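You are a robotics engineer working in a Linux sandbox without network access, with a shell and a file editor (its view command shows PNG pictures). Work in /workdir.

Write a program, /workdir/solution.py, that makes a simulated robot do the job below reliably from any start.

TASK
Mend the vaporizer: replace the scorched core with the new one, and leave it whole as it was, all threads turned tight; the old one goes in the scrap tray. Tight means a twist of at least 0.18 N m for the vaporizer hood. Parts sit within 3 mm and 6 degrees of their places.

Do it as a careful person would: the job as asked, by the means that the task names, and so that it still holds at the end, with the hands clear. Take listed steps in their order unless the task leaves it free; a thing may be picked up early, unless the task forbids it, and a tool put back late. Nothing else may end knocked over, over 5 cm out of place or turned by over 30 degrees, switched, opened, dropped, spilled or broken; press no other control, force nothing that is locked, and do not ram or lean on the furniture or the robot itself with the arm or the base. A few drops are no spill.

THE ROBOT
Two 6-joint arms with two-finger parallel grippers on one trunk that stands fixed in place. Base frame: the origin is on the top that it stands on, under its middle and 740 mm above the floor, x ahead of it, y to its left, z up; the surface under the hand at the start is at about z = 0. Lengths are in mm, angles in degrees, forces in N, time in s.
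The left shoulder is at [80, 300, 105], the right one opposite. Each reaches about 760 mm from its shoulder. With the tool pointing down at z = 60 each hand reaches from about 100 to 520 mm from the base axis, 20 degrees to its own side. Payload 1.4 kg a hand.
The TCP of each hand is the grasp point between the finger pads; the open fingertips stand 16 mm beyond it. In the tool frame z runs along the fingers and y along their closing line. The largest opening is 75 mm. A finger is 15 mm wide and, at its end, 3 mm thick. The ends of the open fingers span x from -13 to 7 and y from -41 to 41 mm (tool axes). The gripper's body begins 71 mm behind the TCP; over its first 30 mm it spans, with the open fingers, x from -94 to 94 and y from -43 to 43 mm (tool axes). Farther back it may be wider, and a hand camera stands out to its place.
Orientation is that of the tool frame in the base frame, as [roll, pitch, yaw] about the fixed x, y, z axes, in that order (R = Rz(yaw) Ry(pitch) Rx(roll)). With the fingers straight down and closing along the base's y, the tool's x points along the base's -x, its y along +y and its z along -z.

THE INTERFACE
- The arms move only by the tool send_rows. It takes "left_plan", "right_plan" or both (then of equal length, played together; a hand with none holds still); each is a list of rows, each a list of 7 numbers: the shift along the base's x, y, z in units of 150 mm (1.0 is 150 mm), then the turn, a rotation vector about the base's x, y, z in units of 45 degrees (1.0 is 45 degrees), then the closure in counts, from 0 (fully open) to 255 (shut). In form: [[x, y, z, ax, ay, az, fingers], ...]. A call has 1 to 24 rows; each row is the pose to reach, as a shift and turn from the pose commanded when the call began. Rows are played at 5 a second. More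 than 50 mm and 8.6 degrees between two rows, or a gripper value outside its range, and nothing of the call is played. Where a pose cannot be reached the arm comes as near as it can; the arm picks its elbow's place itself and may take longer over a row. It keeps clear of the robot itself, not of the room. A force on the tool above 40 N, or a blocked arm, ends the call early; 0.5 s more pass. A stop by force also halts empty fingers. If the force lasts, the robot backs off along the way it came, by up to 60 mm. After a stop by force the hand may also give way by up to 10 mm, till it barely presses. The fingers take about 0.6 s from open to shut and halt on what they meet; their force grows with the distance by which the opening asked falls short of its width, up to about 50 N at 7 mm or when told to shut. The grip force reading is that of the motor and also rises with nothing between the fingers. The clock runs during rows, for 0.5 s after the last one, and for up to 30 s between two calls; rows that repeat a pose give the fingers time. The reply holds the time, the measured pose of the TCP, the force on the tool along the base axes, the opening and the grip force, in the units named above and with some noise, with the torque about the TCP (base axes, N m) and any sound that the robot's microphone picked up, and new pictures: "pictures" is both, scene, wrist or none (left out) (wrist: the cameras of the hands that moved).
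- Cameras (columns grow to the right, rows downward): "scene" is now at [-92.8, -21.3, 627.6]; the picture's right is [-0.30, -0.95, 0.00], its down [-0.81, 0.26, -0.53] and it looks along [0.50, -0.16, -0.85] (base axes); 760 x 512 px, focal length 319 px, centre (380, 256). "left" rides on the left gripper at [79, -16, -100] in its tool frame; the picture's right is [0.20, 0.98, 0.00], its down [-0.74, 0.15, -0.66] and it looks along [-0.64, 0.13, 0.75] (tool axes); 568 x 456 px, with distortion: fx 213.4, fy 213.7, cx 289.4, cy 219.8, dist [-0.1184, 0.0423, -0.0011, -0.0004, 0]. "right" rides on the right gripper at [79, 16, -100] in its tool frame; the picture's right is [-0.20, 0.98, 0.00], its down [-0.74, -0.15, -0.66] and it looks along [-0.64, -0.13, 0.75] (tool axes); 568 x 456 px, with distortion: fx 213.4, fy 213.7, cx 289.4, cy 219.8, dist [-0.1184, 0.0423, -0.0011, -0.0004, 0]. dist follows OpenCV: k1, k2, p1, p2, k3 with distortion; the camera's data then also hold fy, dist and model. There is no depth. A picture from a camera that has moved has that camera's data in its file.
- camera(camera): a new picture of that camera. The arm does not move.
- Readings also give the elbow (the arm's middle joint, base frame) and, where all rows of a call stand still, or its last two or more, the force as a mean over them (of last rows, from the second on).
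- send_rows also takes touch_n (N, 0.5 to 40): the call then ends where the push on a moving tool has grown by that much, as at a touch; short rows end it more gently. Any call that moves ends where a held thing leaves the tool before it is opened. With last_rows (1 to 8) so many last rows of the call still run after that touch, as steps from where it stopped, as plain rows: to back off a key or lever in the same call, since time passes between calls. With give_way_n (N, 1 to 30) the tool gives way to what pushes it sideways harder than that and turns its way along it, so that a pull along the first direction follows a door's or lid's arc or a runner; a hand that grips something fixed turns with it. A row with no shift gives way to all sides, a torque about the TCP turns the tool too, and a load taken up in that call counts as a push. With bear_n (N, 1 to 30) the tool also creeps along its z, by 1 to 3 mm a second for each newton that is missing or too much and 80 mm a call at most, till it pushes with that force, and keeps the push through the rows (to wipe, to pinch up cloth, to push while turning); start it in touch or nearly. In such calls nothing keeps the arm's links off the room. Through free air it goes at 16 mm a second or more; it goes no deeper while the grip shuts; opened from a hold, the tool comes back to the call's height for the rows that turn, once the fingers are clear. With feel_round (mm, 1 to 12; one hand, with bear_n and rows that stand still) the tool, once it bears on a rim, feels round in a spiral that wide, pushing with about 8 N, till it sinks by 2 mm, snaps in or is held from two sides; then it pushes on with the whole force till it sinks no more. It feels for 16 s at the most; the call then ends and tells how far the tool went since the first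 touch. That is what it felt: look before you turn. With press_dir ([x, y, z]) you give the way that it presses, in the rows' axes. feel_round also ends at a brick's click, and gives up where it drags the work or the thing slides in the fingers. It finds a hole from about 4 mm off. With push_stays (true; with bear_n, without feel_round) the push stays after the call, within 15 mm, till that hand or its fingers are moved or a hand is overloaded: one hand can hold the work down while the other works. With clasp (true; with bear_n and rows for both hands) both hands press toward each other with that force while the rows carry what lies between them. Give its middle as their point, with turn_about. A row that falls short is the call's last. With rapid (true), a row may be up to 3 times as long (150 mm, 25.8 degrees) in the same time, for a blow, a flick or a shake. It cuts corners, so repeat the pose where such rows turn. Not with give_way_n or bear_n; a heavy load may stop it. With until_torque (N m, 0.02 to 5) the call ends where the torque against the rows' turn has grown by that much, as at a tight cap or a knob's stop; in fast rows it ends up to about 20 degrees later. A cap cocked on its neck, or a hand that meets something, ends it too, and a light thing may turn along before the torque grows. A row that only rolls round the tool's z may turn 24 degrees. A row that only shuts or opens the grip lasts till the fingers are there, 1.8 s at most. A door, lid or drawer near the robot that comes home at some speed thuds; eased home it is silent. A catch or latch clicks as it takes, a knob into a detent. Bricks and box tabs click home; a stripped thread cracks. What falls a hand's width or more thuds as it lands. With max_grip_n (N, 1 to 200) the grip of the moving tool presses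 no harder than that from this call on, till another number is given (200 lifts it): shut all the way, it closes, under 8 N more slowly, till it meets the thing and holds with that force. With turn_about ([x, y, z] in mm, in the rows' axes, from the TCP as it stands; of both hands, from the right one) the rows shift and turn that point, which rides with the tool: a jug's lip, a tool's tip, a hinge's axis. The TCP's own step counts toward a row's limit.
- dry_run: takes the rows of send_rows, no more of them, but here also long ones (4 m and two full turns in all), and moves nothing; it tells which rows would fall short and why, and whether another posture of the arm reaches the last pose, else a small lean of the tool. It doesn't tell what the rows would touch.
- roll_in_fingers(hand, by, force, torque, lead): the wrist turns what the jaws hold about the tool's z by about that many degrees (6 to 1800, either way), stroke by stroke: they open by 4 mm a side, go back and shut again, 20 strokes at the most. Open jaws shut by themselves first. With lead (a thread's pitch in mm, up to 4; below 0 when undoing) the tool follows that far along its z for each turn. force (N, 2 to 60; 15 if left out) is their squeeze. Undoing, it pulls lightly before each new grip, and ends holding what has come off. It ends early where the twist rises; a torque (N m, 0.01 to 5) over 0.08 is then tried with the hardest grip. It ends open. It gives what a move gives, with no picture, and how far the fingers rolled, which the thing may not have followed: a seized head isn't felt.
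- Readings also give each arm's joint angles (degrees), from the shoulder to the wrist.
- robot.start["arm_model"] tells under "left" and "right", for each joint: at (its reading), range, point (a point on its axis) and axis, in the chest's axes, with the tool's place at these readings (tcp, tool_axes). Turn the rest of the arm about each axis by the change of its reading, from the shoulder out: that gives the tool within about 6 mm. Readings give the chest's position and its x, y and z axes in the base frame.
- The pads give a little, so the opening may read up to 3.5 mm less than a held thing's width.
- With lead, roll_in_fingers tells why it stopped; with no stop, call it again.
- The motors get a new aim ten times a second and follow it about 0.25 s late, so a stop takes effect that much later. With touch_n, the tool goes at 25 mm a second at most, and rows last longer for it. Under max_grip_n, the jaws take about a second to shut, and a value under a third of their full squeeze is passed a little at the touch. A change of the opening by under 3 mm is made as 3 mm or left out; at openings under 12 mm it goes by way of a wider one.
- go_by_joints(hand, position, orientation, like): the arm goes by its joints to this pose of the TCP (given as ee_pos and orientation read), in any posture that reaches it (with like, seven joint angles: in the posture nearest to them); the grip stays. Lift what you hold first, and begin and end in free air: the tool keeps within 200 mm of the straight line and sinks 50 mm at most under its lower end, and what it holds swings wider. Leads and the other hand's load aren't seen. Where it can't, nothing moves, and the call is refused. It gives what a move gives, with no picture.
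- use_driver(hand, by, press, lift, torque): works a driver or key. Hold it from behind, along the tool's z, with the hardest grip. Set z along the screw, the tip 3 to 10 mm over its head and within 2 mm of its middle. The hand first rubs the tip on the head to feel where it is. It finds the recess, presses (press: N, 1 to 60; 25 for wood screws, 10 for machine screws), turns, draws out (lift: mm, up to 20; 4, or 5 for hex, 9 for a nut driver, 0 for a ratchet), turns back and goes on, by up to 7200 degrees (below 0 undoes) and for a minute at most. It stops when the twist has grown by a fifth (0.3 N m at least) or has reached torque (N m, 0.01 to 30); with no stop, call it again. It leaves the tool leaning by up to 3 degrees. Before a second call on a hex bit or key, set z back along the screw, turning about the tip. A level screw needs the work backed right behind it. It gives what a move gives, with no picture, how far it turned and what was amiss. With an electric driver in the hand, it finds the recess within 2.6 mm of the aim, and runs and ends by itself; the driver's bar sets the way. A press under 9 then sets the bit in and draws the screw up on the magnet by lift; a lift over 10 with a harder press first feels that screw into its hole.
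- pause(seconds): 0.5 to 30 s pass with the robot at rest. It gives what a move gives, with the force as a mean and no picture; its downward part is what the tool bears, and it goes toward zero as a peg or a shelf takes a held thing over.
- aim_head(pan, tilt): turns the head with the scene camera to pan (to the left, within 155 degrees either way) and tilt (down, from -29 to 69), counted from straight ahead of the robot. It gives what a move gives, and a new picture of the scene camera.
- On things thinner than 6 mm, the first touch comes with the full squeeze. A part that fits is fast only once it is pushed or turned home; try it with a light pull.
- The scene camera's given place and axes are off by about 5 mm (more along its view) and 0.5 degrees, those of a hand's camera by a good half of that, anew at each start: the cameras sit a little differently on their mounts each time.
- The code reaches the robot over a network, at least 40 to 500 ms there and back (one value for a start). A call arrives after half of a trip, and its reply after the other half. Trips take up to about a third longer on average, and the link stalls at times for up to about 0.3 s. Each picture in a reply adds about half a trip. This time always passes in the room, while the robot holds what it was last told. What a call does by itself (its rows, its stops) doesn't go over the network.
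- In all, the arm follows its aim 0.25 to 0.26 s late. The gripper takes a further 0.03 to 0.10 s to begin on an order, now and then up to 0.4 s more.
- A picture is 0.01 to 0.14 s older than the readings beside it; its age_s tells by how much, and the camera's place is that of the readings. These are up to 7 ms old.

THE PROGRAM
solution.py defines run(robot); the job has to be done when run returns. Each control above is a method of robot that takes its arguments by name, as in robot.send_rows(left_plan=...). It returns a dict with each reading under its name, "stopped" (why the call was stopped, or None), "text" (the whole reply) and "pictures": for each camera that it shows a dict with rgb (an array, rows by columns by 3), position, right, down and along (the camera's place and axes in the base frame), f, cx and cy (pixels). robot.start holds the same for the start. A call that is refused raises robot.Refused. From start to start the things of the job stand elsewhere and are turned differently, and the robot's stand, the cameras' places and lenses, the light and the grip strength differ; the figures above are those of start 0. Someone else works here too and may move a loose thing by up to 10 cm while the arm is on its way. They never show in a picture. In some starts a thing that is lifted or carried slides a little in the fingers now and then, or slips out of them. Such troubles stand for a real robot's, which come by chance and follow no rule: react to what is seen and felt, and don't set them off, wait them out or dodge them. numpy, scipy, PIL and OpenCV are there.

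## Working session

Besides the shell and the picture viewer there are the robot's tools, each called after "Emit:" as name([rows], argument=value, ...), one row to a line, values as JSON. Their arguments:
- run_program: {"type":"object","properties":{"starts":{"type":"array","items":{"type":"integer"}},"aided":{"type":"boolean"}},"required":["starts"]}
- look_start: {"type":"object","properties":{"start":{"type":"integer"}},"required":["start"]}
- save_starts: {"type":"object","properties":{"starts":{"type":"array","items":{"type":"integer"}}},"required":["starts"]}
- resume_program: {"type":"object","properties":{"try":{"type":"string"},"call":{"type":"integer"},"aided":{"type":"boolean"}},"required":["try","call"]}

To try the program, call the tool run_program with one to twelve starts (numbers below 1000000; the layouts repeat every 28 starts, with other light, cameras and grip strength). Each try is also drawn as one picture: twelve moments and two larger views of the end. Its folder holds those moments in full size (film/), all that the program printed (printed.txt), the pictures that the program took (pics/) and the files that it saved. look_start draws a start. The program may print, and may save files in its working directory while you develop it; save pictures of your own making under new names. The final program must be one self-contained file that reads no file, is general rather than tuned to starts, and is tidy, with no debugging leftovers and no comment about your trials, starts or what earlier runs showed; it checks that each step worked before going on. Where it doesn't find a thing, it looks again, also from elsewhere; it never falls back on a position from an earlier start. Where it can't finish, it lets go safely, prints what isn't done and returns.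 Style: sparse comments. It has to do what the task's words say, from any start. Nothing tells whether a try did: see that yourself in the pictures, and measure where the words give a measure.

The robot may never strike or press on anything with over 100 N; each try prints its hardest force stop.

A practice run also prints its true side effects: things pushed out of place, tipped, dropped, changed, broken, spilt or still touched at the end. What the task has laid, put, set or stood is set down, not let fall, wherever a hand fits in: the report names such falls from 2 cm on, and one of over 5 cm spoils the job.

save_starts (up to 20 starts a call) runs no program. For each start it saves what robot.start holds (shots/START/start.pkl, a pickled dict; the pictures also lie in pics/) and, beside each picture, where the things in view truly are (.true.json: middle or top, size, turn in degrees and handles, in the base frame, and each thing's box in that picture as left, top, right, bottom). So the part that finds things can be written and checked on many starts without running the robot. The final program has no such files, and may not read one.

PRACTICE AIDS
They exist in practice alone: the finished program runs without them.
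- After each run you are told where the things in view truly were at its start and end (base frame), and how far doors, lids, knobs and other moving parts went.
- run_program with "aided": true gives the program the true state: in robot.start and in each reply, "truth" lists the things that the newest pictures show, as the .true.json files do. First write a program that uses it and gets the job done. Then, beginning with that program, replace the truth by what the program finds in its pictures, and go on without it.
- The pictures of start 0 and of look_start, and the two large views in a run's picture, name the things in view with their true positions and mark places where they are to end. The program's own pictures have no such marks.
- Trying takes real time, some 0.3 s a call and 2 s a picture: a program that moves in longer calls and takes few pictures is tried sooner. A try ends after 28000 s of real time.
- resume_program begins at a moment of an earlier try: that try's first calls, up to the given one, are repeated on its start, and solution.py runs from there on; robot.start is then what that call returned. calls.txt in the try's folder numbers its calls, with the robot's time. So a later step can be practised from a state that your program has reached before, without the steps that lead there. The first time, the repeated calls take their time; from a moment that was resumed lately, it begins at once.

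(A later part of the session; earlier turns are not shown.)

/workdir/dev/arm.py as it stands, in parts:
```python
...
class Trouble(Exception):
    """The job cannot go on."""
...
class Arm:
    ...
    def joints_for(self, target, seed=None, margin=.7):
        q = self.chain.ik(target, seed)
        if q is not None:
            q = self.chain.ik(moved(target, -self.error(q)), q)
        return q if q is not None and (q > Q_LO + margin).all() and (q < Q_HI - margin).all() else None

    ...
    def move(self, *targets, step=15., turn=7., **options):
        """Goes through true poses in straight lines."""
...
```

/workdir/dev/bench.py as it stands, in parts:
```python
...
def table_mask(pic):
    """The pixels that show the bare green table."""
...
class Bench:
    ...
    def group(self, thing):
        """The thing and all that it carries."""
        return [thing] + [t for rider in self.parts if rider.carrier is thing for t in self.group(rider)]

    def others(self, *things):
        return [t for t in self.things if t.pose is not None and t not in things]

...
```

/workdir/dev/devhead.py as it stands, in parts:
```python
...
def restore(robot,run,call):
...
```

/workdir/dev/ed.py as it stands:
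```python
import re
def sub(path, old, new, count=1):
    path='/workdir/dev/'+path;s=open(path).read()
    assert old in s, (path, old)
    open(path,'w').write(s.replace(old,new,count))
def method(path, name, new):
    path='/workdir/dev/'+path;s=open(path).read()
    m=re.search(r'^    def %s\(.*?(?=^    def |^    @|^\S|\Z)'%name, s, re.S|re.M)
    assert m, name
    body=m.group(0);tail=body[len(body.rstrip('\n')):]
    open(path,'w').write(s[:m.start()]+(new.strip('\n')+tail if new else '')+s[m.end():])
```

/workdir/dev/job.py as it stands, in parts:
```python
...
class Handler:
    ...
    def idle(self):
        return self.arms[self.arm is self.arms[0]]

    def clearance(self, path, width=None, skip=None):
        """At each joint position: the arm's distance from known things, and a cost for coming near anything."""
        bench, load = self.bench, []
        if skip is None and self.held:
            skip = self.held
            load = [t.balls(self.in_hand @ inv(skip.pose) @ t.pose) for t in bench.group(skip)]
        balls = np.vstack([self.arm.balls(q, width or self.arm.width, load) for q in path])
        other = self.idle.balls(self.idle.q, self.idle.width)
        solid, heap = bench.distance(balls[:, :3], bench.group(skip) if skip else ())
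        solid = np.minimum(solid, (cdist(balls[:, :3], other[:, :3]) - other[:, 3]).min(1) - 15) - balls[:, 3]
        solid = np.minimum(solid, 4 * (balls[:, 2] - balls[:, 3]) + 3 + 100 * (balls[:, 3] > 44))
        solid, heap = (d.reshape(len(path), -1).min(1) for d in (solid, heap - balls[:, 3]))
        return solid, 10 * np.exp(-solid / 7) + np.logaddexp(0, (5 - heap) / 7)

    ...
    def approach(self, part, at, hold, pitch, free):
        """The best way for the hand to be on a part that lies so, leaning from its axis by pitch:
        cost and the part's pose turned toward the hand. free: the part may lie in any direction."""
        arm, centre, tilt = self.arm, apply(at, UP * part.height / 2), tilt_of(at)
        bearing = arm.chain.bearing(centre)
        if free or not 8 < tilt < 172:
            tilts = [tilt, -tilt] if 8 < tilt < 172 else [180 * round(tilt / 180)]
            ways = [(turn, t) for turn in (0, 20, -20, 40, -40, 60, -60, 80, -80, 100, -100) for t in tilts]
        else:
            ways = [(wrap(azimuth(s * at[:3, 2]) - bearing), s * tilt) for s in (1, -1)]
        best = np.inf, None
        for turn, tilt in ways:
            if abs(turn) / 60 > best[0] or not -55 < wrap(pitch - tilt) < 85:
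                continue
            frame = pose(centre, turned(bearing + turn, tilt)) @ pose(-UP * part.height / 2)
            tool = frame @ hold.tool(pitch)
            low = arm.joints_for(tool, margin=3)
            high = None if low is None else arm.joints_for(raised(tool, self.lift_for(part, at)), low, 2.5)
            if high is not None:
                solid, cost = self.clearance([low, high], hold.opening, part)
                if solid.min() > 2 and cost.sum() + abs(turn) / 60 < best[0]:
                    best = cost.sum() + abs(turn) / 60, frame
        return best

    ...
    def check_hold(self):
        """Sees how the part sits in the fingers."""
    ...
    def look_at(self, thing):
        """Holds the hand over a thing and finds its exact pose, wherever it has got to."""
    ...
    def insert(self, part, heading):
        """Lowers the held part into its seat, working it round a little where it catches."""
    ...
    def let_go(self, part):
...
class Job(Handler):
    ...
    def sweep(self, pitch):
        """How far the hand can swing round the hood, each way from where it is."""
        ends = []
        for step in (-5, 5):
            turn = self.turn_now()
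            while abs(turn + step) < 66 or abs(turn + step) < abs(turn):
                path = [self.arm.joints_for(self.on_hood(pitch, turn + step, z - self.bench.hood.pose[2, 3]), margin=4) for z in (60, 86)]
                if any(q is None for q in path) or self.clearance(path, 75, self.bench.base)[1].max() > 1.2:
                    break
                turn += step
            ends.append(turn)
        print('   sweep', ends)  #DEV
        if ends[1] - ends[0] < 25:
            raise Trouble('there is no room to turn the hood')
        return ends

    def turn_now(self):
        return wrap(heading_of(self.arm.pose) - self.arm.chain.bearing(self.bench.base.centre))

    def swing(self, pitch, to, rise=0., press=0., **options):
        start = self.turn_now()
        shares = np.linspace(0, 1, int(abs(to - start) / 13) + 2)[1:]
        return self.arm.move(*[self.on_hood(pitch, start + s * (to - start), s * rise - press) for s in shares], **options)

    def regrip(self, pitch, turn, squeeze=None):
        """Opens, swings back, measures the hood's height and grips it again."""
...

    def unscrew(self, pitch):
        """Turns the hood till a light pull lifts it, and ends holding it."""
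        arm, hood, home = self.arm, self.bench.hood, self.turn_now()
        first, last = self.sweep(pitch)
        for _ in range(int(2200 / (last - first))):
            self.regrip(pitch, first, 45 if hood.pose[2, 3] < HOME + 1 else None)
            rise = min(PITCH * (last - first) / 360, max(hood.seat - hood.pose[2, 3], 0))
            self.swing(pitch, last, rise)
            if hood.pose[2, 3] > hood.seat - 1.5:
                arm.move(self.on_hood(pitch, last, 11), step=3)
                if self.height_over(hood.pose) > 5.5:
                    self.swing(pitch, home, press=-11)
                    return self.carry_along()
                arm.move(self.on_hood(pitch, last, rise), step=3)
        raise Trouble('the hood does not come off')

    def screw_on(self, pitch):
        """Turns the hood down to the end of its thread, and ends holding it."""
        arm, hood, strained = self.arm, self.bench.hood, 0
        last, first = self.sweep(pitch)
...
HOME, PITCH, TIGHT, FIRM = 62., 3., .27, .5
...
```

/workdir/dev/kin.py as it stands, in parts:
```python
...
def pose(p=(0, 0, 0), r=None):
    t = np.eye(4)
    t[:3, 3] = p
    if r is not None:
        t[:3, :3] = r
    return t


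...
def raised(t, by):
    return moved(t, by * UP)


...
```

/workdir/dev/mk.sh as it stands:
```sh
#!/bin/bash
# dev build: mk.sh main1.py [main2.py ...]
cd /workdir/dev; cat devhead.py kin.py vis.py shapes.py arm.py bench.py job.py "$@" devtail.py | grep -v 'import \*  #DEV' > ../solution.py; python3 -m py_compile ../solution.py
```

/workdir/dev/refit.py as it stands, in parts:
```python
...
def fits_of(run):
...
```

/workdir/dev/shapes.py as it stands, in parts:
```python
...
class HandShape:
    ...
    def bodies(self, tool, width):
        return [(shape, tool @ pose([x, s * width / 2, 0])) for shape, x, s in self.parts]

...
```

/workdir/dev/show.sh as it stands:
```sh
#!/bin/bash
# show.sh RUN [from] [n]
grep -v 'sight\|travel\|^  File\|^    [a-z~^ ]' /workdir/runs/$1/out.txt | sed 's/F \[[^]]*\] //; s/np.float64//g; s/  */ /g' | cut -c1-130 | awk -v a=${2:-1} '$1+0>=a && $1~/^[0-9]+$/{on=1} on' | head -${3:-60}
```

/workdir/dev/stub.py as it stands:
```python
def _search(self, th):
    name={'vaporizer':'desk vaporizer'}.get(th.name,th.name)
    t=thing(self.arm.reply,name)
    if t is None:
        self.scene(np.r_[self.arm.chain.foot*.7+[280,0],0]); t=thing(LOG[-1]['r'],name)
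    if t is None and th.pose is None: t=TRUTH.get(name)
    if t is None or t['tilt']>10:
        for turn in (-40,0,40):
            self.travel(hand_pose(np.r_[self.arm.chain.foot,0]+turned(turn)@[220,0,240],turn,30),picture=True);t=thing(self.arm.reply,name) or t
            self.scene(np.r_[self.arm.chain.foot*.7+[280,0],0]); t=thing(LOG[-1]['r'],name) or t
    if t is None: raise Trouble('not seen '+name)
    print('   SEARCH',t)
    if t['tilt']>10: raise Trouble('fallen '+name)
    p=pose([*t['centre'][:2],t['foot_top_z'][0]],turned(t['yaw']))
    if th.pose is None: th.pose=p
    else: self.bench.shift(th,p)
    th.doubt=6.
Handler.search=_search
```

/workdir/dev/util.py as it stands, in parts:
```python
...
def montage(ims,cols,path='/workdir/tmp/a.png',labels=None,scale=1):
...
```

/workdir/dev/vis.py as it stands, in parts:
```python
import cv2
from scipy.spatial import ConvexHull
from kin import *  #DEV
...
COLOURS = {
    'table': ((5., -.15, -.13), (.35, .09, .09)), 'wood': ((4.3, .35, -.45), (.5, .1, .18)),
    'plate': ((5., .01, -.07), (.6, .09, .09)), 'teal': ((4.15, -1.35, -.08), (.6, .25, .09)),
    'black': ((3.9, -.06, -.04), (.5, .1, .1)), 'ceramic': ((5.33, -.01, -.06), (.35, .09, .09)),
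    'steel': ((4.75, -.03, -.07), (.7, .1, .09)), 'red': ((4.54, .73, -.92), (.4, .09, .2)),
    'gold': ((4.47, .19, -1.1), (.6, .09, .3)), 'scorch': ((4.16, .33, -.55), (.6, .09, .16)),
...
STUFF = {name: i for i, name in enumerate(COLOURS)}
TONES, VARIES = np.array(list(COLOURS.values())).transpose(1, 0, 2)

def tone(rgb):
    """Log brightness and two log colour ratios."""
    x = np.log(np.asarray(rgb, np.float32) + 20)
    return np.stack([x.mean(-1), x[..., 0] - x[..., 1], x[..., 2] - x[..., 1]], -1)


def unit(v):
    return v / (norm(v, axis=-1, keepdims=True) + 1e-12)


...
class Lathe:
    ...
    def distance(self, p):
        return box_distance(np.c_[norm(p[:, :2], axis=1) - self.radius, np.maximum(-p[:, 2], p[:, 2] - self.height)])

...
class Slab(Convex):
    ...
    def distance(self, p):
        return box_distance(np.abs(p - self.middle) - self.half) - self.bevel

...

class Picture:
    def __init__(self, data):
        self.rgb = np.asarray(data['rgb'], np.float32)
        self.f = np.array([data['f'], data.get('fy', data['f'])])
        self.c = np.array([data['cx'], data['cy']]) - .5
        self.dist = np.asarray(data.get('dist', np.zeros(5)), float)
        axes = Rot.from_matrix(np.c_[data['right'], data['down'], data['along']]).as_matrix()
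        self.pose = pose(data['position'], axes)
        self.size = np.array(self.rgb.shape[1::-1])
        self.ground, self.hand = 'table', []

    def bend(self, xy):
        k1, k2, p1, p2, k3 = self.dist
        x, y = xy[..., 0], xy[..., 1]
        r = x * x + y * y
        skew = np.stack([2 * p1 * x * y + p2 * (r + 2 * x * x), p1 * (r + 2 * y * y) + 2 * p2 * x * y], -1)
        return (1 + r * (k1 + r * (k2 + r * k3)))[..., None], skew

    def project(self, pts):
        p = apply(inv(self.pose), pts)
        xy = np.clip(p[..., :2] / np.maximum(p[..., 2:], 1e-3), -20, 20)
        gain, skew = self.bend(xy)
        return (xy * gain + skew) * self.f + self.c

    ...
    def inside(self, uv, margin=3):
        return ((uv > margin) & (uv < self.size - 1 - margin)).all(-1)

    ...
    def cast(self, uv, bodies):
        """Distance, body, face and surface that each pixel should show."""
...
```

View /workdir/tmp/a.png

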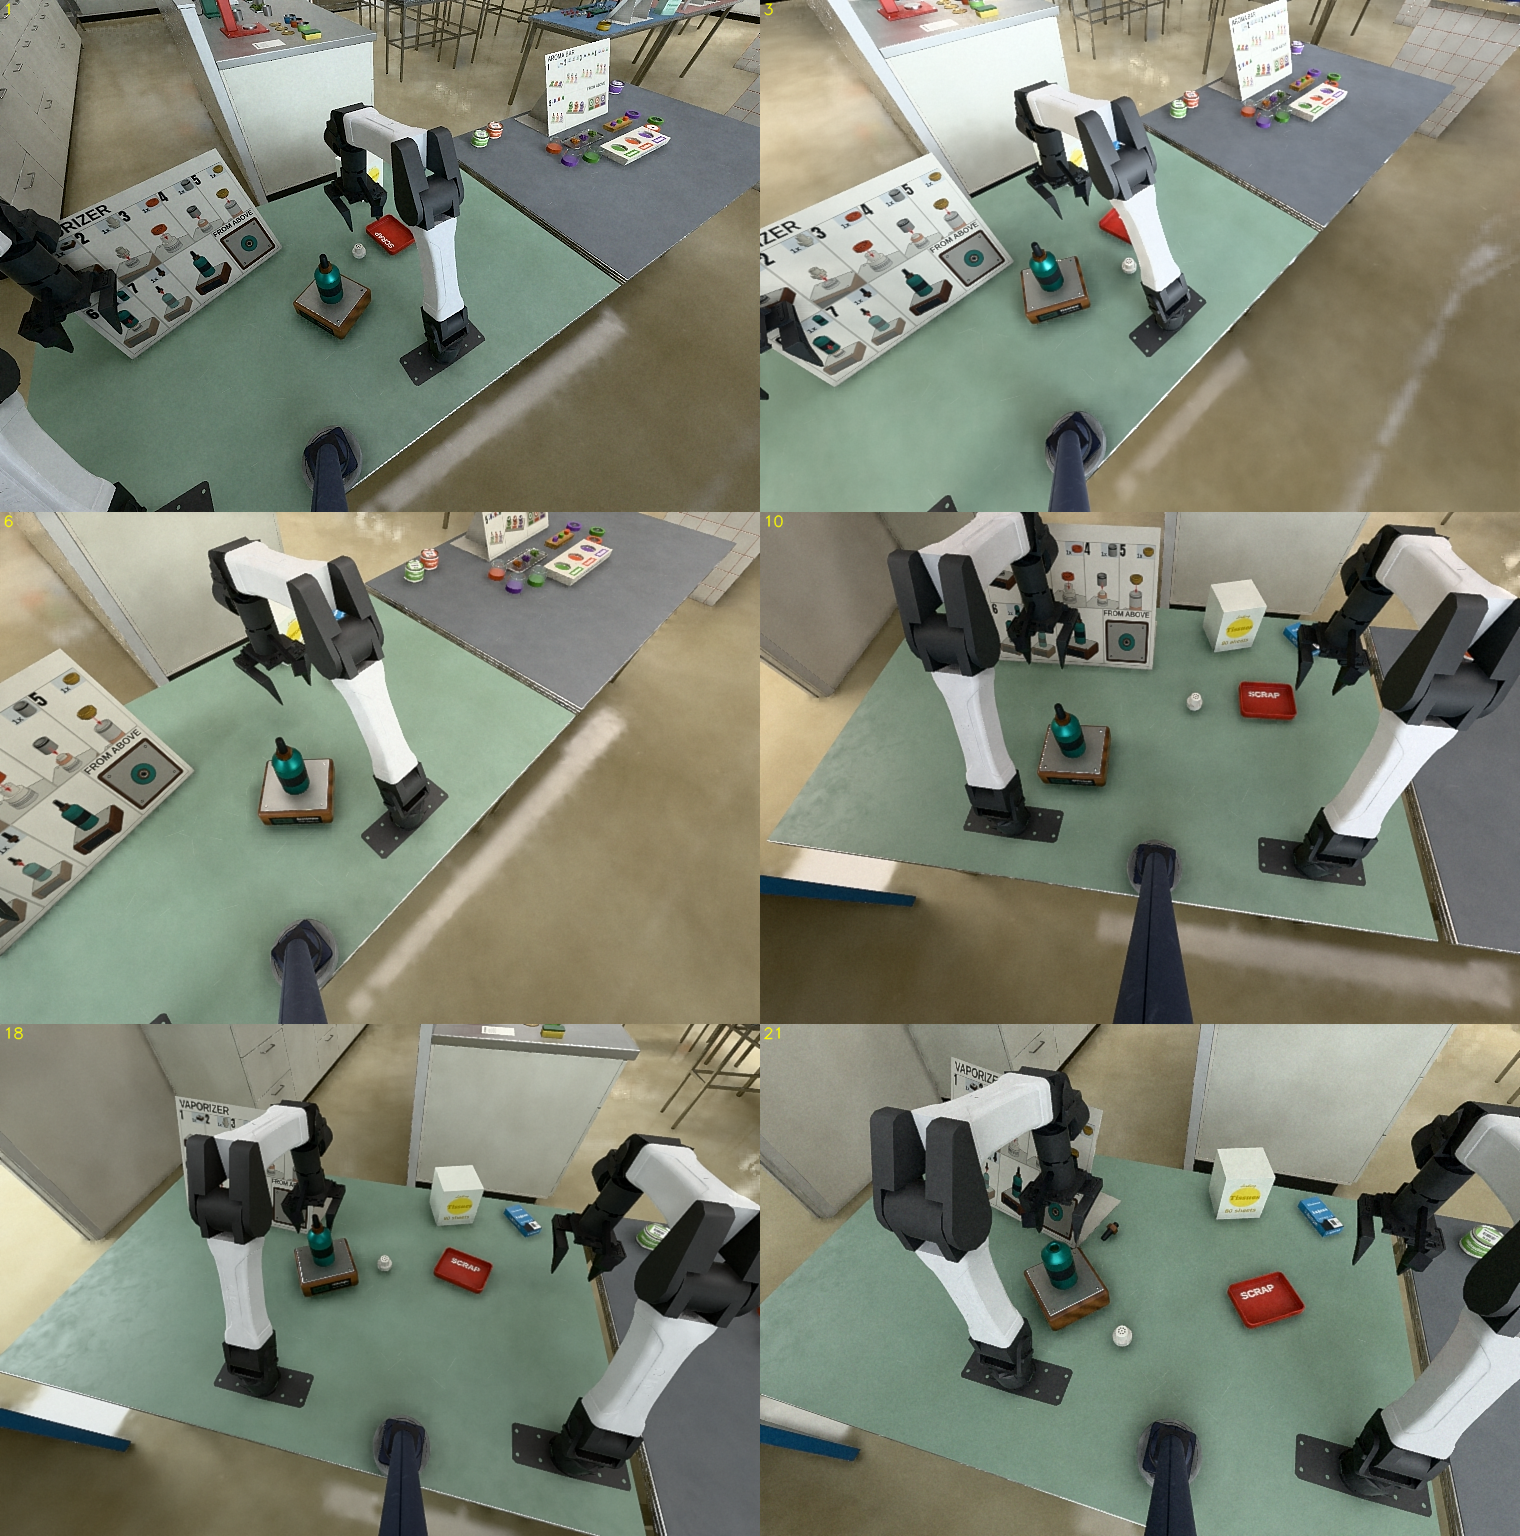

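```bash
cd /workdir/dev; cp job.py old/job_024.py; python3 - <<'E'
from ed import *
method('job.py','clearance','''
    def clearance(self, path, width=None, skip=()):
        """At each joint position: the arm's distance from known things, and a cost for coming near anything."""
        bench, load = self.bench, []
        skip = [t for thing in skip for t in bench.group(thing)]
        if self.held and not skip:
            skip = bench.group(self.held)
            load = [t.balls(self.in_hand @ inv(self.held.pose) @ t.pose) for t in skip]
        balls = np.vstack([self.arm.balls(q, width or self.arm.width, load) for q in path])
        other = self.idle.balls(self.idle.q, self.idle.width)
        solid, heap = bench.distance(balls[:, :3], skip)
        solid = np.minimum(solid, (cdist(balls[:, :3], other[:, :3]) - other[:, 3]).min(1) - 15) - balls[:, 3]
        solid = np.minimum(solid, 4 * (balls[:, 2] - balls[:, 3]) + 3 + 100 * (balls[:, 3] > 44))
        solid, heap = (d.reshape(len(path), -1).min(1) for d in (solid, heap - balls[:, 3]))
        return solid, 10 * np.exp(-solid / 7) + np.logaddexp(0, (5 - heap) / 7)
''')
sub('job.py','low = arm.joints_for(tool, margin=3)','low = arm.joints_for(raised(tool, 3), margin=3)')
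sub('job.py','hold.opening, part)\n','hold.opening, [part])\n')
sub('job.py','self.clearance(path, 75, self.bench.base)','self.clearance(path, 75, [self.bench.base, self.bench.hood])')
method('job.py','unscrew','''
    def unscrew(self, pitch):
        """Turns the hood till a light pull lifts it, and ends holding it."""
        arm, hood, home = self.arm, self.bench.hood, self.turn_now()
        first, last = self.sweep(pitch)
        for _ in range(int(2400 / (last - first))):
            loose = hood.pose[2, 3] > hood.seat - 1.5
            end = max(home, first + 25) if loose else last
            self.regrip(pitch, first, 45 if hood.pose[2, 3] < HOME + 1 else None)
            self.swing(pitch, end, min(PITCH * (end - first) / 360, max(hood.seat - hood.pose[2, 3], 0)))
            if loose:
                level = arm.pose
                arm.move(raised(level, 12), step=3, picture=True)
                self.check_hold()
                if hood.pose[2, 3] > hood.seat + 3:
                    return
                arm.move(level, step=3)
        raise Trouble('the hood does not come off')
''')
E
./show.sh 024_start7 125 40; ./show.sh 024_start13 125 40 | tail -8
```

```text
125 chamber>seat [230.5 -44.5 49.2] lag [-3.5 -3.3 -6.3 0.2] Mz 0.0 w 36.7 23.0
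 fit herb chamber 0.86 [232.9 -41. 43. ] tilt 0.4 moved [ 0.1 -0.1 0.9] ERR [1.9 0. 2. ] ttilt 1
126 chamber>seat [ 306. -176.6 156.2] lag [-0.8 -0.8 2.1 0.2] Mz -0.02 w 36.7 22.4
127 chamber>seat [ 303.6 -178.3 136.7] lag [-1.4 -2.1 2.7 0.1] Mz 0.0 w 36.5 21.0
 fit herb chamber 0.87 [ 305.3 -180.5 129.8] tilt 0.6 moved [-0.9 1.2 -0.5] ERR [ 1.3 -1.5 0.8] ttilt 1
128 chamber>seat [ 305. -178.5 129.6] lag [-0.4 -1. 0.7 0.1] Mz -0.01 w 36.5 20.9
129 chamber>seat [ 304.7 -177.2 130.2] lag [-0.7 -0.5 0.7 0.1] Mz 0.01 w 36.5 21.0
130 chamber>seat [ 305.1 -177.2 121.3] lag [ 0.2 -0.1 3.9 -0.2] Mz 0.0 w 36.5 21.6
 fit herb chamber 0.83 [ 306.8 -179.3 114.6] tilt 0.5 moved [-0.1 0.3 0.2] ERR [ 1.8 -1.3 0.6] ttilt 1
131 chamber>seat [ 305.3 -177.4 121.3] lag [ 0.3 -0.5 4. -0.3] Mz -0.04 w 57.5 0.2
132 chamber>seat [ 306.1 -177.4 171.5] lag [-0.2 -0.2 -0.3 -0. ] Mz 0.03 w 57.5 0.1
 fit herb chamber 0.83 [ 306.8 -179.3 115. ] tilt 0.7 moved [-0.3 -0.3 1. ] ERR [ 1.8 -1.3 1. ] ttilt 0
133 hood>seat [ 298.1 -345.3 168.6] lag [ 0.4 -0.2 2.6 0.1] Mz -0.05 w 57.5 0.1
 fit vaporizer hood 0.67 [ 300. -346.1 46.8] tilt 0.0 moved [-0.4 -0.3 -1.7] ERR [ 1. -3.1 -1.2] ttilt 0
 plan vaporizer hood 1.4 (20, (-11.0), (26.0), array([ 307.12, -179.05, 71. ]))
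134 hood>seat [ 298.1 -346.4 168.2] lag [ 0.4 -1.3 2.2 -0.1] Mz 0.0 w 74.5 0.1
135 hood>seat [ 295.8 -346.7 76.3] lag [ 0.4 -1.1 3.4 0.2] Mz -0.03 w 74.5 0.0
136 hood>seat [ 295.8 -345.9 75.9] lag [ 0.4 -0.2 3. 0.2] Mz 0.02 w 53.2 34.6
137 hood>seat [ 292.6 -345.6 99.5] lag [-4.6 0.3 -7.1 0.1] Mz 0.03 w 53.2 34.5
 fit vaporizer hood 0.69 [ 294.9 -346. 72.3] tilt 0.6 moved [-1.2 0.2 1.9] ERR [-0.1 -3. 1.3] ttilt 2
138 hood>seat [ 304.4 -182.6 220.2] lag [-1.4 -3.4 -1.9 -0. ] Mz 0.05 w 53.2 35.1
 fit vaporizer hood 0.69 [ 305.9 -181.5 193. ] tilt 1.2 moved [-0. -0. -0.] ERR [ 0.9 -2.5 2. ] ttilt 2
139 hood>seat [ 305.2 -182.4 214.1] lag [ 0. -2.5 -4. -0.1] Mz 0.03 w 53.2 34.8
140 hood>seat [ 304.7 -180.8 217.4] lag [-0.5 -1.7 -2.7 -0.1] Mz -0.02 w 53.2 34.8
141 hood>seat [ 303.8 -181.2 199.3] lag [-0.8 -2.2 -3.7 -0.3] Mz -0.04 w 53.2 35.2
 fit vaporizer hood 0.66 [ 305.5 -180.4 171.8] tilt 1.3 moved [ 0.1 0. -0. ] ERR [ 1.5 -2.4 1.8] ttilt 2
142 hood>seat [ 303.6 -181.3 156.7] lag [-1.4 -1.3 -3.4 0.3] Mz 0.05 w 53.2 35.0
 fit vaporizer hood 0.7 [ 305.6 -180.3 129.5] tilt 0.8 moved [-0.1 -0. 0.1] ERR [ 0.6 -2.3 1.5] ttilt 2
143 hood>seat [ 304.1 -180.8 150.9] lag [-0.7 -1.1 -2. 0.2] Mz 0.02 w 53.2 35.0
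144 hood>seat [ 304.7 -180.8 151. ] lag [-0.7 -1.6 -3.1 -0. ] Mz 0.01 w 53.2 34.8
145 hood>seat [ 303.4 -180. 151.3] lag [-1.6 -2.4 -3.6 -0. ] Mz 0.04 w 53.2 34.9
146 hood>seat [ 304.3 -180.9 152.8] lag [-2.6 -1.1 -2.1 -0.1] Mz 0.02 w 53.2 34.5
147 hood>seat [ 303.9 -180.5 147.1] lag [-0.6 -1.3 4.2 0.1] Mz -0.05 w 52.9 35.1
 fit vaporizer hood 0.68 [ 306.6 -179. 119.9] tilt 0.7 moved [ 0.4 0.2 -0.2] ERR [ 1.6 -2. 0.9] ttilt 0
 sweep [(-0.013100411988659744), (-0.013100411988659744)]
Traceback (most recent call last):
<run_path>.Trouble: there is no room to turn the hood
135 hood>seat [ 313.7 -138.3 153.1] lag [-0.1 -2.1 -3. 0.1] Mz 0.01 w 53.0 33.7
136 hood>seat [ 313.3 -138. 153. ] lag [-0.7 -2.7 -3.1 -0.1] Mz 0.01 w 53.0 33.7
137 hood>seat [ 313.7 -138.2 153.5] lag [-2.3 -1.5 -2.5 -0.1] Mz -0.03 w 53.0 33.6
138 hood>seat [ 314. -138.5 147.3] lag [-0.4 -1. 3.3 0.1] Mz 0.0 w 53.0 29.3
 fit vaporizer hood 0.68 [ 315.1 -137.4 119.4] tilt 0.7 moved [0.3 0.3 0. ] ERR [-1.9 -0.4 0.4] ttilt 0
 sweep [(19.72365925060646), (19.72365925060646)]
Traceback (most recent call last):
<run_path>.Trouble: there is no room to turn the hood
```

```bash
cd /workdir/dev; cat > x11.py <<'E'
def run(robot):
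    j,l=restore(robot,'024_start7',147);a=j.arm;b=j.bench
    j.screw_on(20);j.let_go(b.hood);j.look_at(b.hood);print('DONE')
E
./mk.sh stub.py x11.py
```

```text
(no output)
```

Emit:
resume_program(try="024_start7", call=147, aided=true)

```text
start 7: the program ran to its end; ended at 601 s after 47 calls; force stops 0; side effects: none; picture: runs/025_start7/film.png
truly, at the start (base frame, mm): desk vaporizer middle [305.0, -177.0, 38.0], turned 9.0 degrees; new core middle [468.0, -396.0, 20.0], turned 54.0 degrees; mouthpiece middle [305.0, -177.0, 173.0], turned 9.0 degrees; vaporizer hood middle [305.0, -177.0, 110.0], turned 9.0 degrees; scrap tray inside top [541.0, -284.0, 4.0], turned 132.0 degrees; scrap tray middle [541.0, -284.0, 11.0], turned 132.0 degrees; leaflet middle [457.0, 68.0, 133.0], turned -49.0 degrees; tissue box middle [778.0, -184.0, 63.0], turned -26.0 degrees
truly, at the end (base frame, mm): desk vaporizer middle [305.0, -177.0, 38.0], turned 9.0 degrees; mouthpiece middle [305.0, -177.0, 173.0], turned 30.0 degrees; vaporizer hood middle [305.0, -177.0, 110.0], turned 34.0 degrees; scorched core middle [539.0, -281.0, 24.0], turned -14.0 degrees; scrap tray inside top [541.0, -284.0, 4.0], turned 132.0 degrees; leaflet middle [457.0, 68.0, 133.0], turned -49.0 degrees; scrap tray middle [541.0, -284.0, 11.0], turned 132.0 degrees
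cpu 3 DONE
```

```bash
cd /workdir/dev; ./show.sh 025_start7 1 80 | tail -32
```

```text
21 [ 307.3 -182.6 143.7] lag [-0.9 -0.9 -0.4 0.1] Mz 0.01 w 53.2 35.3
22 [ 304.6 -175.9 142.4] lag [-0.5 0. 1.1 0.7] Mz 0.08 w 53.2 34.1
23 [ 304.7 -176. 142.4] lag [-0.4 -0.1 1.1 0.7] Mz 0.03 w 74.2 0.1
24 [ 307.7 -181.3 142. ] lag [-0.3 0.2 -1. -0.2] Mz -0.03 w 74.2 0.1
 fit vaporizer hood 0.75 [ 307.2 -179.3 113.2] tilt 0.5 moved [ 0.4 -0.8 0.2] ERR [ 2.2 -2.3 0.2] ttilt 0
25 [ 307.4 -181.2 142.4] lag [-0.7 0.3 -0.7 -0.1] Mz -0.07 w 53.5 34.7
26 [ 305.6 -177.1 141.2] lag [ 0.6 -1. 1.2 1.1] Mz 0.1 w 53.5 34.7
27 [ 305.9 -177. 141.2] lag [ 0.9 -1. 1.2 0.6] Mz -0.02 w 73.4 0.0
28 [ 307.4 -183. 142.1] lag [-0.5 -1.4 -0. -0.2] Mz -0.02 w 73.4 0.2
 fit vaporizer hood 0.75 [ 307.1 -179.2 112.1] tilt 0.4 moved [ 0.4 -0.5 0.1] ERR [ 2.1 -2.2 0.1] ttilt 0
29 [ 307.3 -182.7 142.1] lag [-0.6 -1. 0.1 0.2] Mz -0.1 w 53.5 57.2
30 [ 303.4 -179. 141.4] lag [-0.6 -0.8 2. 1.3] Mz 0.07 w 53.5 57.0
31 [ 304.5 -176.4 141.2] lag [-0.5 -0.5 2.2 1.4] Mz 0.09 w 53.5 57.0
32 [ 304.8 -176. 141.2] lag [-0.2 -0.1 2.2 0.5] Mz 0.04 w 74.5 0.1
33 [ 308.2 -181.1 140.1] lag [ 0.4 0.4 -1.1 -0.1] Mz -0.01 w 74.5 0.1
 fit vaporizer hood 0.75 [ 307.2 -179.2 111.1] tilt 0.5 moved [ 0.6 -0.6 -0.2] ERR [ 2.2 -2.2 0.1] ttilt 0
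34 [ 307.6 -181.2 140.2] lag [-0.2 0.3 -1.1 -0. ] Mz -0.02 w 52.9 56.8
35 [ 304.5 -178.3 139.4] lag [0. 0. 0. 0.] Mz -0.11 w 52.9 56.8 stopped in row 24 (right hand): the torque grew by the amount aske
36 [ 304.3 -177.9 139.4] lag [ 0.5 -0.5 -0.9 1.4] Mz 0.2 w 52.9 57.4
37 [ 304.3 -177.8 139.4] lag [ 0.5 -0.7 -0.8 1.8] Mz 0.17 w 52.9 56.8
38 [ 304.3 -177.8 139.3] lag [ 0.5 -0.8 -0.9 1.9] Mz 0.22 w 52.9 56.6
39 [ 304.8 -177.6 139.5] lag [ 0.9 -0.9 -0.7 2.1] Mz 0.3 w 52.9 56.7
40 [ 304.8 -177.5 139.5] lag [ 0.9 -0.9 -0.8 1.9] Mz 0.33 w 52.9 56.7
41 [ 304.9 -177.4 139.5] lag [ 0.8 -1.1 -0.7 2.1] Mz 0.31 w 52.9 56.9
42 [ 305.1 -177.4 139.5] lag [ 1. -1.3 -0.7 3. ] Mz 0.48 w 52.9 56.9
43 [ 304. -176.6 139.4] lag [-0.2 -0.6 -0.8 4.3] Mz 0.76 w 52.9 55.7
44 [ 303.9 -176.6 139.4] lag [ 0. -0.2 0. 0.2] Mz -0.01 w 52.9 56.7
45 [ 303.9 -176.7 139.4] lag [ 0. -0.3 0. 0.1] Mz 0.02 w 73.7 0.1
46 [ 305.1 -176.3 189.6] lag [ 0.2 -0.3 -0.6 0.2] Mz 0.02 w 73.7 0.1
47 [ 301.9 -180.6 229.9] lag [-3.1 -1.1 1.3 0.1] Mz -0.01 w 73.7 0.0
 fit vaporizer hood 0.76 [ 306.2 -178.8 110.4] tilt 0.4 moved [-0.5 -0.1 -0.9] ERR [ 1.2 -1.8 0.4] ttilt 0
DONE
```

```bash
cd /workdir/dev
cat > ../tmp/col.py <<'E'
import sys;sys.path.insert(0,'/workdir/dev')
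from refit import *
import collections
D=collections.defaultdict(list);rng=np.random.default_rng(0)
names=list(COLOURS)
def gather(p,b,th,cam):
    m=table_mask(p)
    if m.sum()<2000: return
    t=tone(cv2.GaussianBlur(p.rgb,(0,0),.8));t=t-np.median(t[m],0)+TONES[0]
    D[cam,'table'].append(t[m][rng.integers(m.sum(),size=100)])
    for x in (th,b.base,b.tray):
        if x.pose is None: continue
        c=p.project(x.centre);R=p.f[0]*np.hypot(x.radius,x.height/2+20)/norm(x.centre-p.pose[:3,3])
        uv=c+rng.uniform(-R,R,(500,2));uv=uv[p.inside(uv)]
        if len(uv)<5: continue
        B=p.hand+b.bodies(b.others());st=[p.cast(uv+d,B)[3] for d in np.array([[0,0],[1,1],[-1,1],[1,-1],[-1,-1]])*(2.5 if x is th or x is b.base else 8)]
        ok=np.all(np.array(st)==st[0],0);v=t[uv[:,1].round().astype(int),uv[:,0].round().astype(int)]
        for s in np.unique(st[0][ok]):
            if s: D[cam,names[s]].append(v[ok&(st[0]==s)])
for run in [f'024_start{i}' for i in (2,6,7,9,10,11,13,14,16,18,27)]:
    seen_=collections.Counter()
    for f,l,b,th,p in fits_of(run):
        seen_[th.name,l['tag']]+=1
        if f['found']<.5 or seen_[th.name,l['tag']]>3: continue
        th.pose=f['at'];gather(p,b,th,'wrist')
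pickle.dump(D,open('/workdir/tmp/col.pkl','wb'))
for k,v in sorted(D.items()):
    v=np.vstack(v);print(k,len(v),*[np.percentile(v[:,i],[3,16,50,84,97]).round(2) for i in range(3)])
E
time python3 ../tmp/col.py
```

```text
('wrist', 'black') 1759 [3.28 3.45 3.65 4.16 4.38] [-0.34 -0.24 -0.16 -0.07 -0.02] [-0.3  -0.17 -0.07  0.02  0.06]
('wrist', 'blind') 973 [3.18 3.47 3.85 4.6  5.19] [-0.17 -0.07 -0.02  0.03  0.08] [-0.35 -0.31 -0.1  -0.    0.03]
('wrist', 'ceramic') 1152 [4.52 5.07 5.37 5.61 5.79] [-0.04 -0.01  0.01  0.02  0.04] [-0.13 -0.09 -0.05 -0.04 -0.02]
('wrist', 'gold') 2637 [3.86 4.15 4.37 4.68 5.08] [0.06 0.12 0.19 0.22 0.25] [-1.53 -1.42 -1.   -0.64 -0.32]
('wrist', 'hand') 11437 [3.39 3.57 3.92 4.48 4.75] [-0.26 -0.16 -0.09 -0.02  0.03] [-0.39 -0.24 -0.09 -0.01  0.02]
('wrist', 'plate') 24571 [4.44 4.75 4.97 5.31 5.49] [-0.06 -0.    0.02  0.04  0.11] [-0.12 -0.09 -0.07 -0.04 -0.03]
('wrist', 'red') 1860 [3.64 3.97 4.36 4.62 5.08] [0.37 0.7  0.75 0.78 0.82] [-1.21 -1.13 -0.99 -0.69 -0.36]
('wrist', 'scorch') 1912 [3.36 3.77 4.13 4.64 4.98] [0.02 0.29 0.35 0.4  0.47] [-0.76 -0.62 -0.47 -0.33 -0.04]
('wrist', 'steel') 2493 [4.15 4.45 4.67 4.95 5.56] [-0.23 -0.18 -0.07  0.01  0.1 ] [-0.22 -0.15 -0.11 -0.03  0.01]
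('wrist', 'table') 12500 [4.41 4.8  5.   5.12 5.24] [-0.19 -0.16 -0.15 -0.13 -0.07] [-0.18 -0.15 -0.13 -0.11 -0.08]
('wrist', 'teal') 5382 [3.67 3.86 4.06 4.49 5.35] [-1.61 -1.53 -1.39 -1.09 -0.62] [-0.17 -0.14 -0.08 -0.04 -0.01]
('wrist', 'tray') 7488 [3.84 4.14 4.42 4.93 5.28] [0.2  0.59 1.02 1.14 1.23] [-0.52 -0.43 -0.27 -0.1  -0.06]
('wrist', 'wood') 4904 [3.58 4.02 4.36 4.65 4.91] [-0.19  0.16  0.32  0.38  0.42] [-0.76 -0.62 -0.45 -0.24 -0.06]
real	0m6.981s
user	0m6.352s
sys	0m0.547s
```

```bash
cd /workdir/dev; python3 - <<'E'
from ed import *
sub('vis.py','''class Picture:
''','''class Balls:
    """Spheres (x, y, z, radius) that hide what lies behind them."""

    def __init__(self, balls):
        self.balls = balls

    def hit(self, o, d):
        centres = self.balls[:, :3] - o
        along = centres @ d.T
        struck = (along > 0) & ((centres ** 2).sum(1)[:, None] - along ** 2 < self.balls[:, 3:] ** 2)
        return np.where(struck, along, np.inf).min(0), np.zeros(len(d), int), np.full(len(d), STUFF['blind'])


class Picture:
''')
sub('vis.py','import cv2\n','from functools import cached_property\n\nimport cv2\n')
sub('vis.py','''    def bend(self, xy):''','''    @cached_property
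    def tones(self):
        """The tone of each pixel, balanced on the green of the table."""
        t = tone(cv2.GaussianBlur(self.rgb, (0, 0), .8))
        green, warm = -(t[..., 1] + t[..., 2]) / 2, (t[..., 1] - t[..., 2]) / 2
        table = t[(t[..., 0] > 4.1) & (green > .08) & (green < .22) & (np.abs(warm) < .2)]
        return t + np.float32(TONES[STUFF['table']] - np.median(table, 0)) if len(table) > 500 else t

    def shows(self, stuff):
        return likeness(self.tones, STUFF[stuff])

    def bend(self, xy):''')
sub('vis.py','''def unit(v):''','''def likeness(tones, stuff):
    """From 1 to 0, how well tones suit a surface."""
    return 1 / (1 + ((((tones - TONES[stuff]) / BOUNDS[stuff]) ** 2).sum(-1)) ** 3)


def unit(v):''')
sub('vis.py','''TONES, VARIES = np''','''BOUNDS = np.array([(.9, .1, .09), (1, .22, .45), (.9, .09, .1), (1.3, .75, .25), (.8, .3, .3), (.7, .08, .1), (1.1, .2, .15), (1, .17, .6),
                   (1, .17, .75), (1.1, .16, .35), (1, .45, .35), (1, .25, .3), (9, 9, 9), (9, 9, 9)])
TONES, VARIES = np''')
E
cat > ../tmp/lk.py <<'E'
import sys;sys.path.insert(0,'/workdir/dev')
from util import *
ims=[]
def show(d):
    p=Picture(d);o=np.zeros_like(p.rgb)
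    for n,c in (('table',(0,110,0)),('wood',(160,90,0)),('teal',(0,255,255)),('ceramic',(255,255,255)),('tray',(255,0,0)),('red',(255,0,255)),('gold',(255,255,0))):
        w=p.shows(n)[...,None];o=o*(1-w)+w*c
    ims.extend([p.rgb.astype(np.uint8),o.astype(np.uint8)])
for n in (7,18): show(pickle.load(open(f'/workdir/shots/{n}/start.pkl','rb'))['pictures']['scene'])
for run,c in (('024_start10',69),('024_start13',2),('024_start27',3),('024_start14',67)):
    s,L=load(run);show(L[c-1]['r']['pictures'][L[c-1]['h']])
montage(ims,4,scale=.55)
E
python3 ../tmp/lk.py
```

```text
Traceback (most recent call last):
  File "/workdir/dev/../tmp/lk.py", line 11, in <module>
    s,L=load(run);show(L[c-1]['r']['pictures'][L[c-1]['h']])
                       ~~~~~~~~~~~~~~~~~~~~~~~^^^^^^^^^^^^^
KeyError: 'left'
```

View /workdir/tmp/a.png

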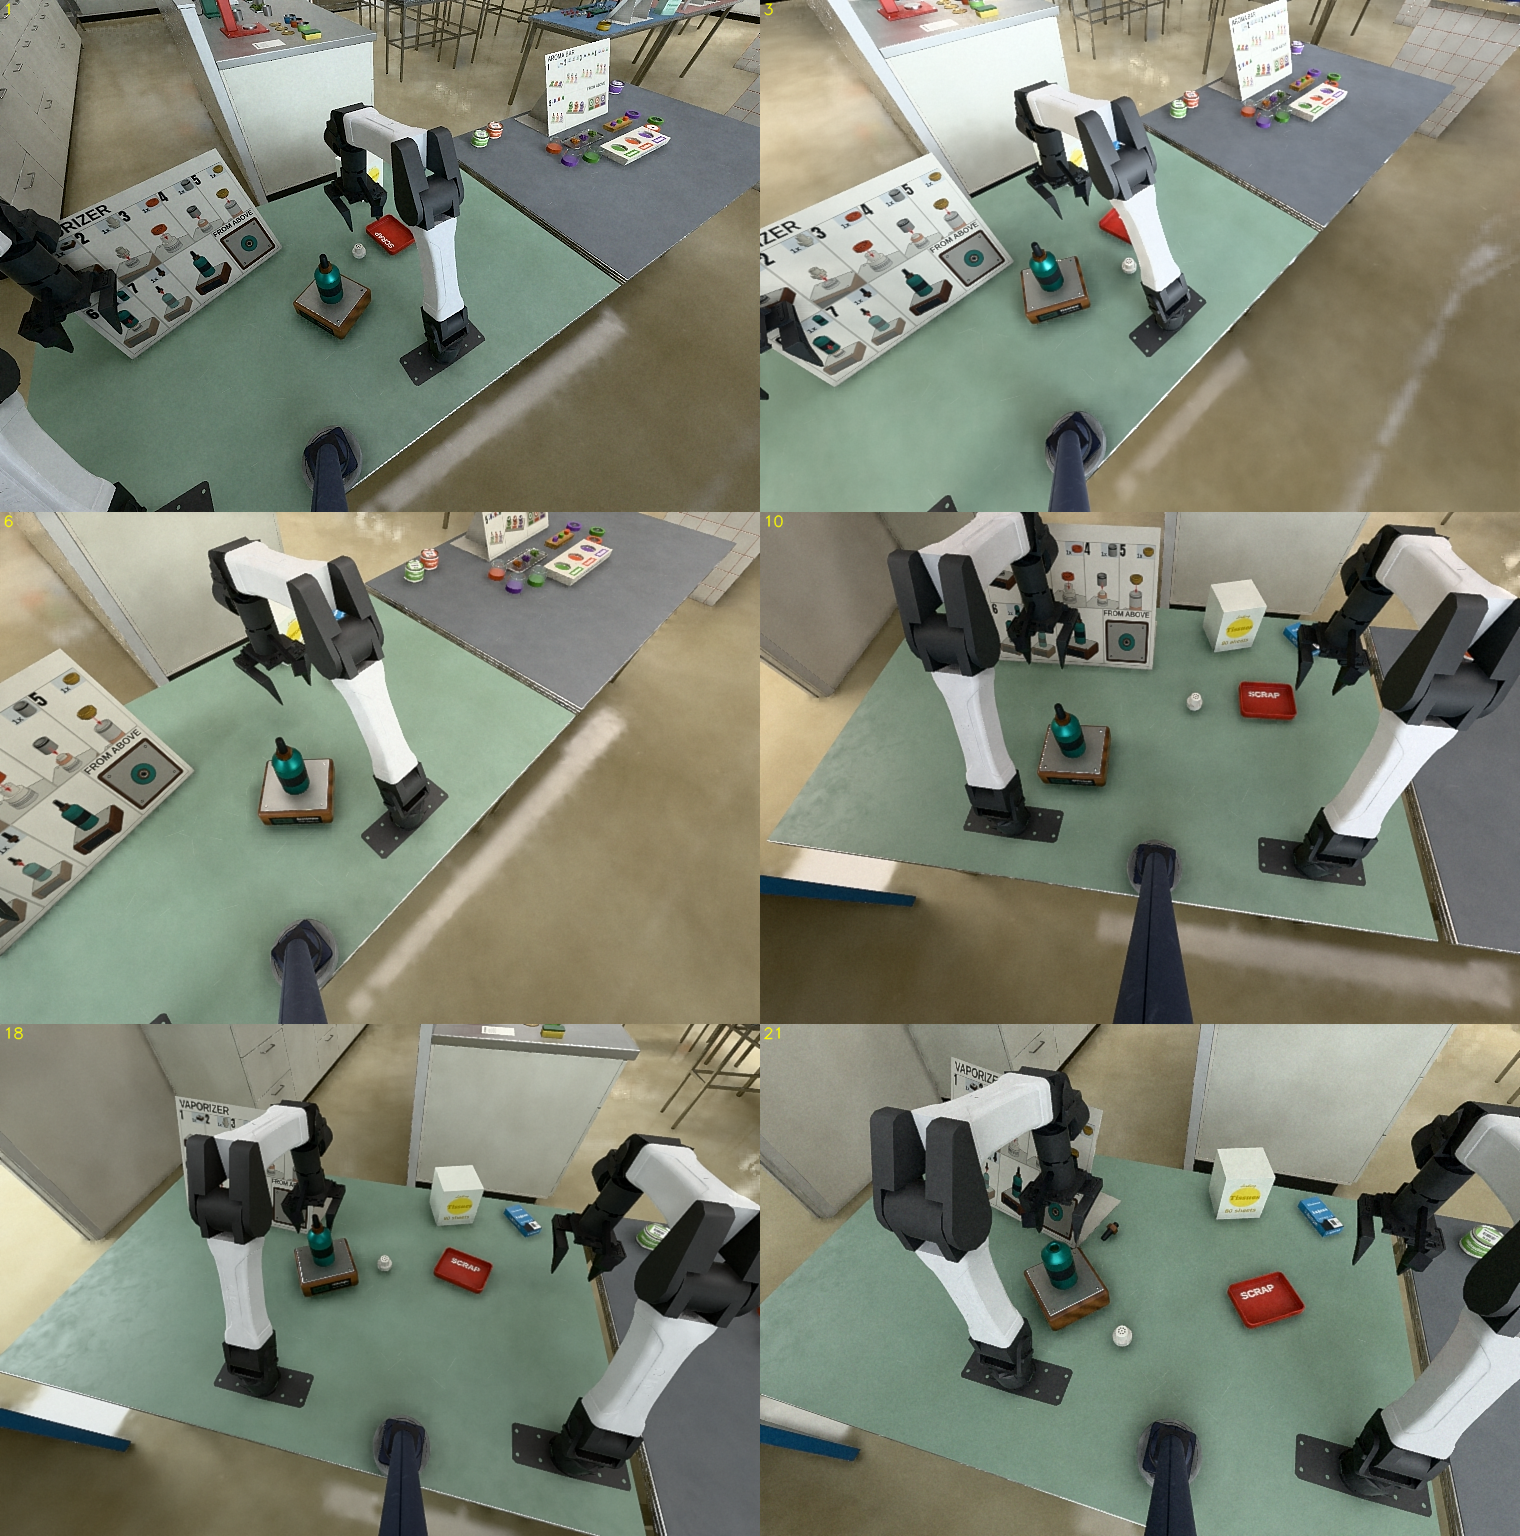

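```bash
cd /workdir/dev; sed -i "s/'024_start10',69/'024_start10',68/; s/'024_start14',67/'024_start14',66/" ../tmp/lk.py; rm ../tmp/a.png; python3 ../tmp/lk.py
```

```text
(no output)
```

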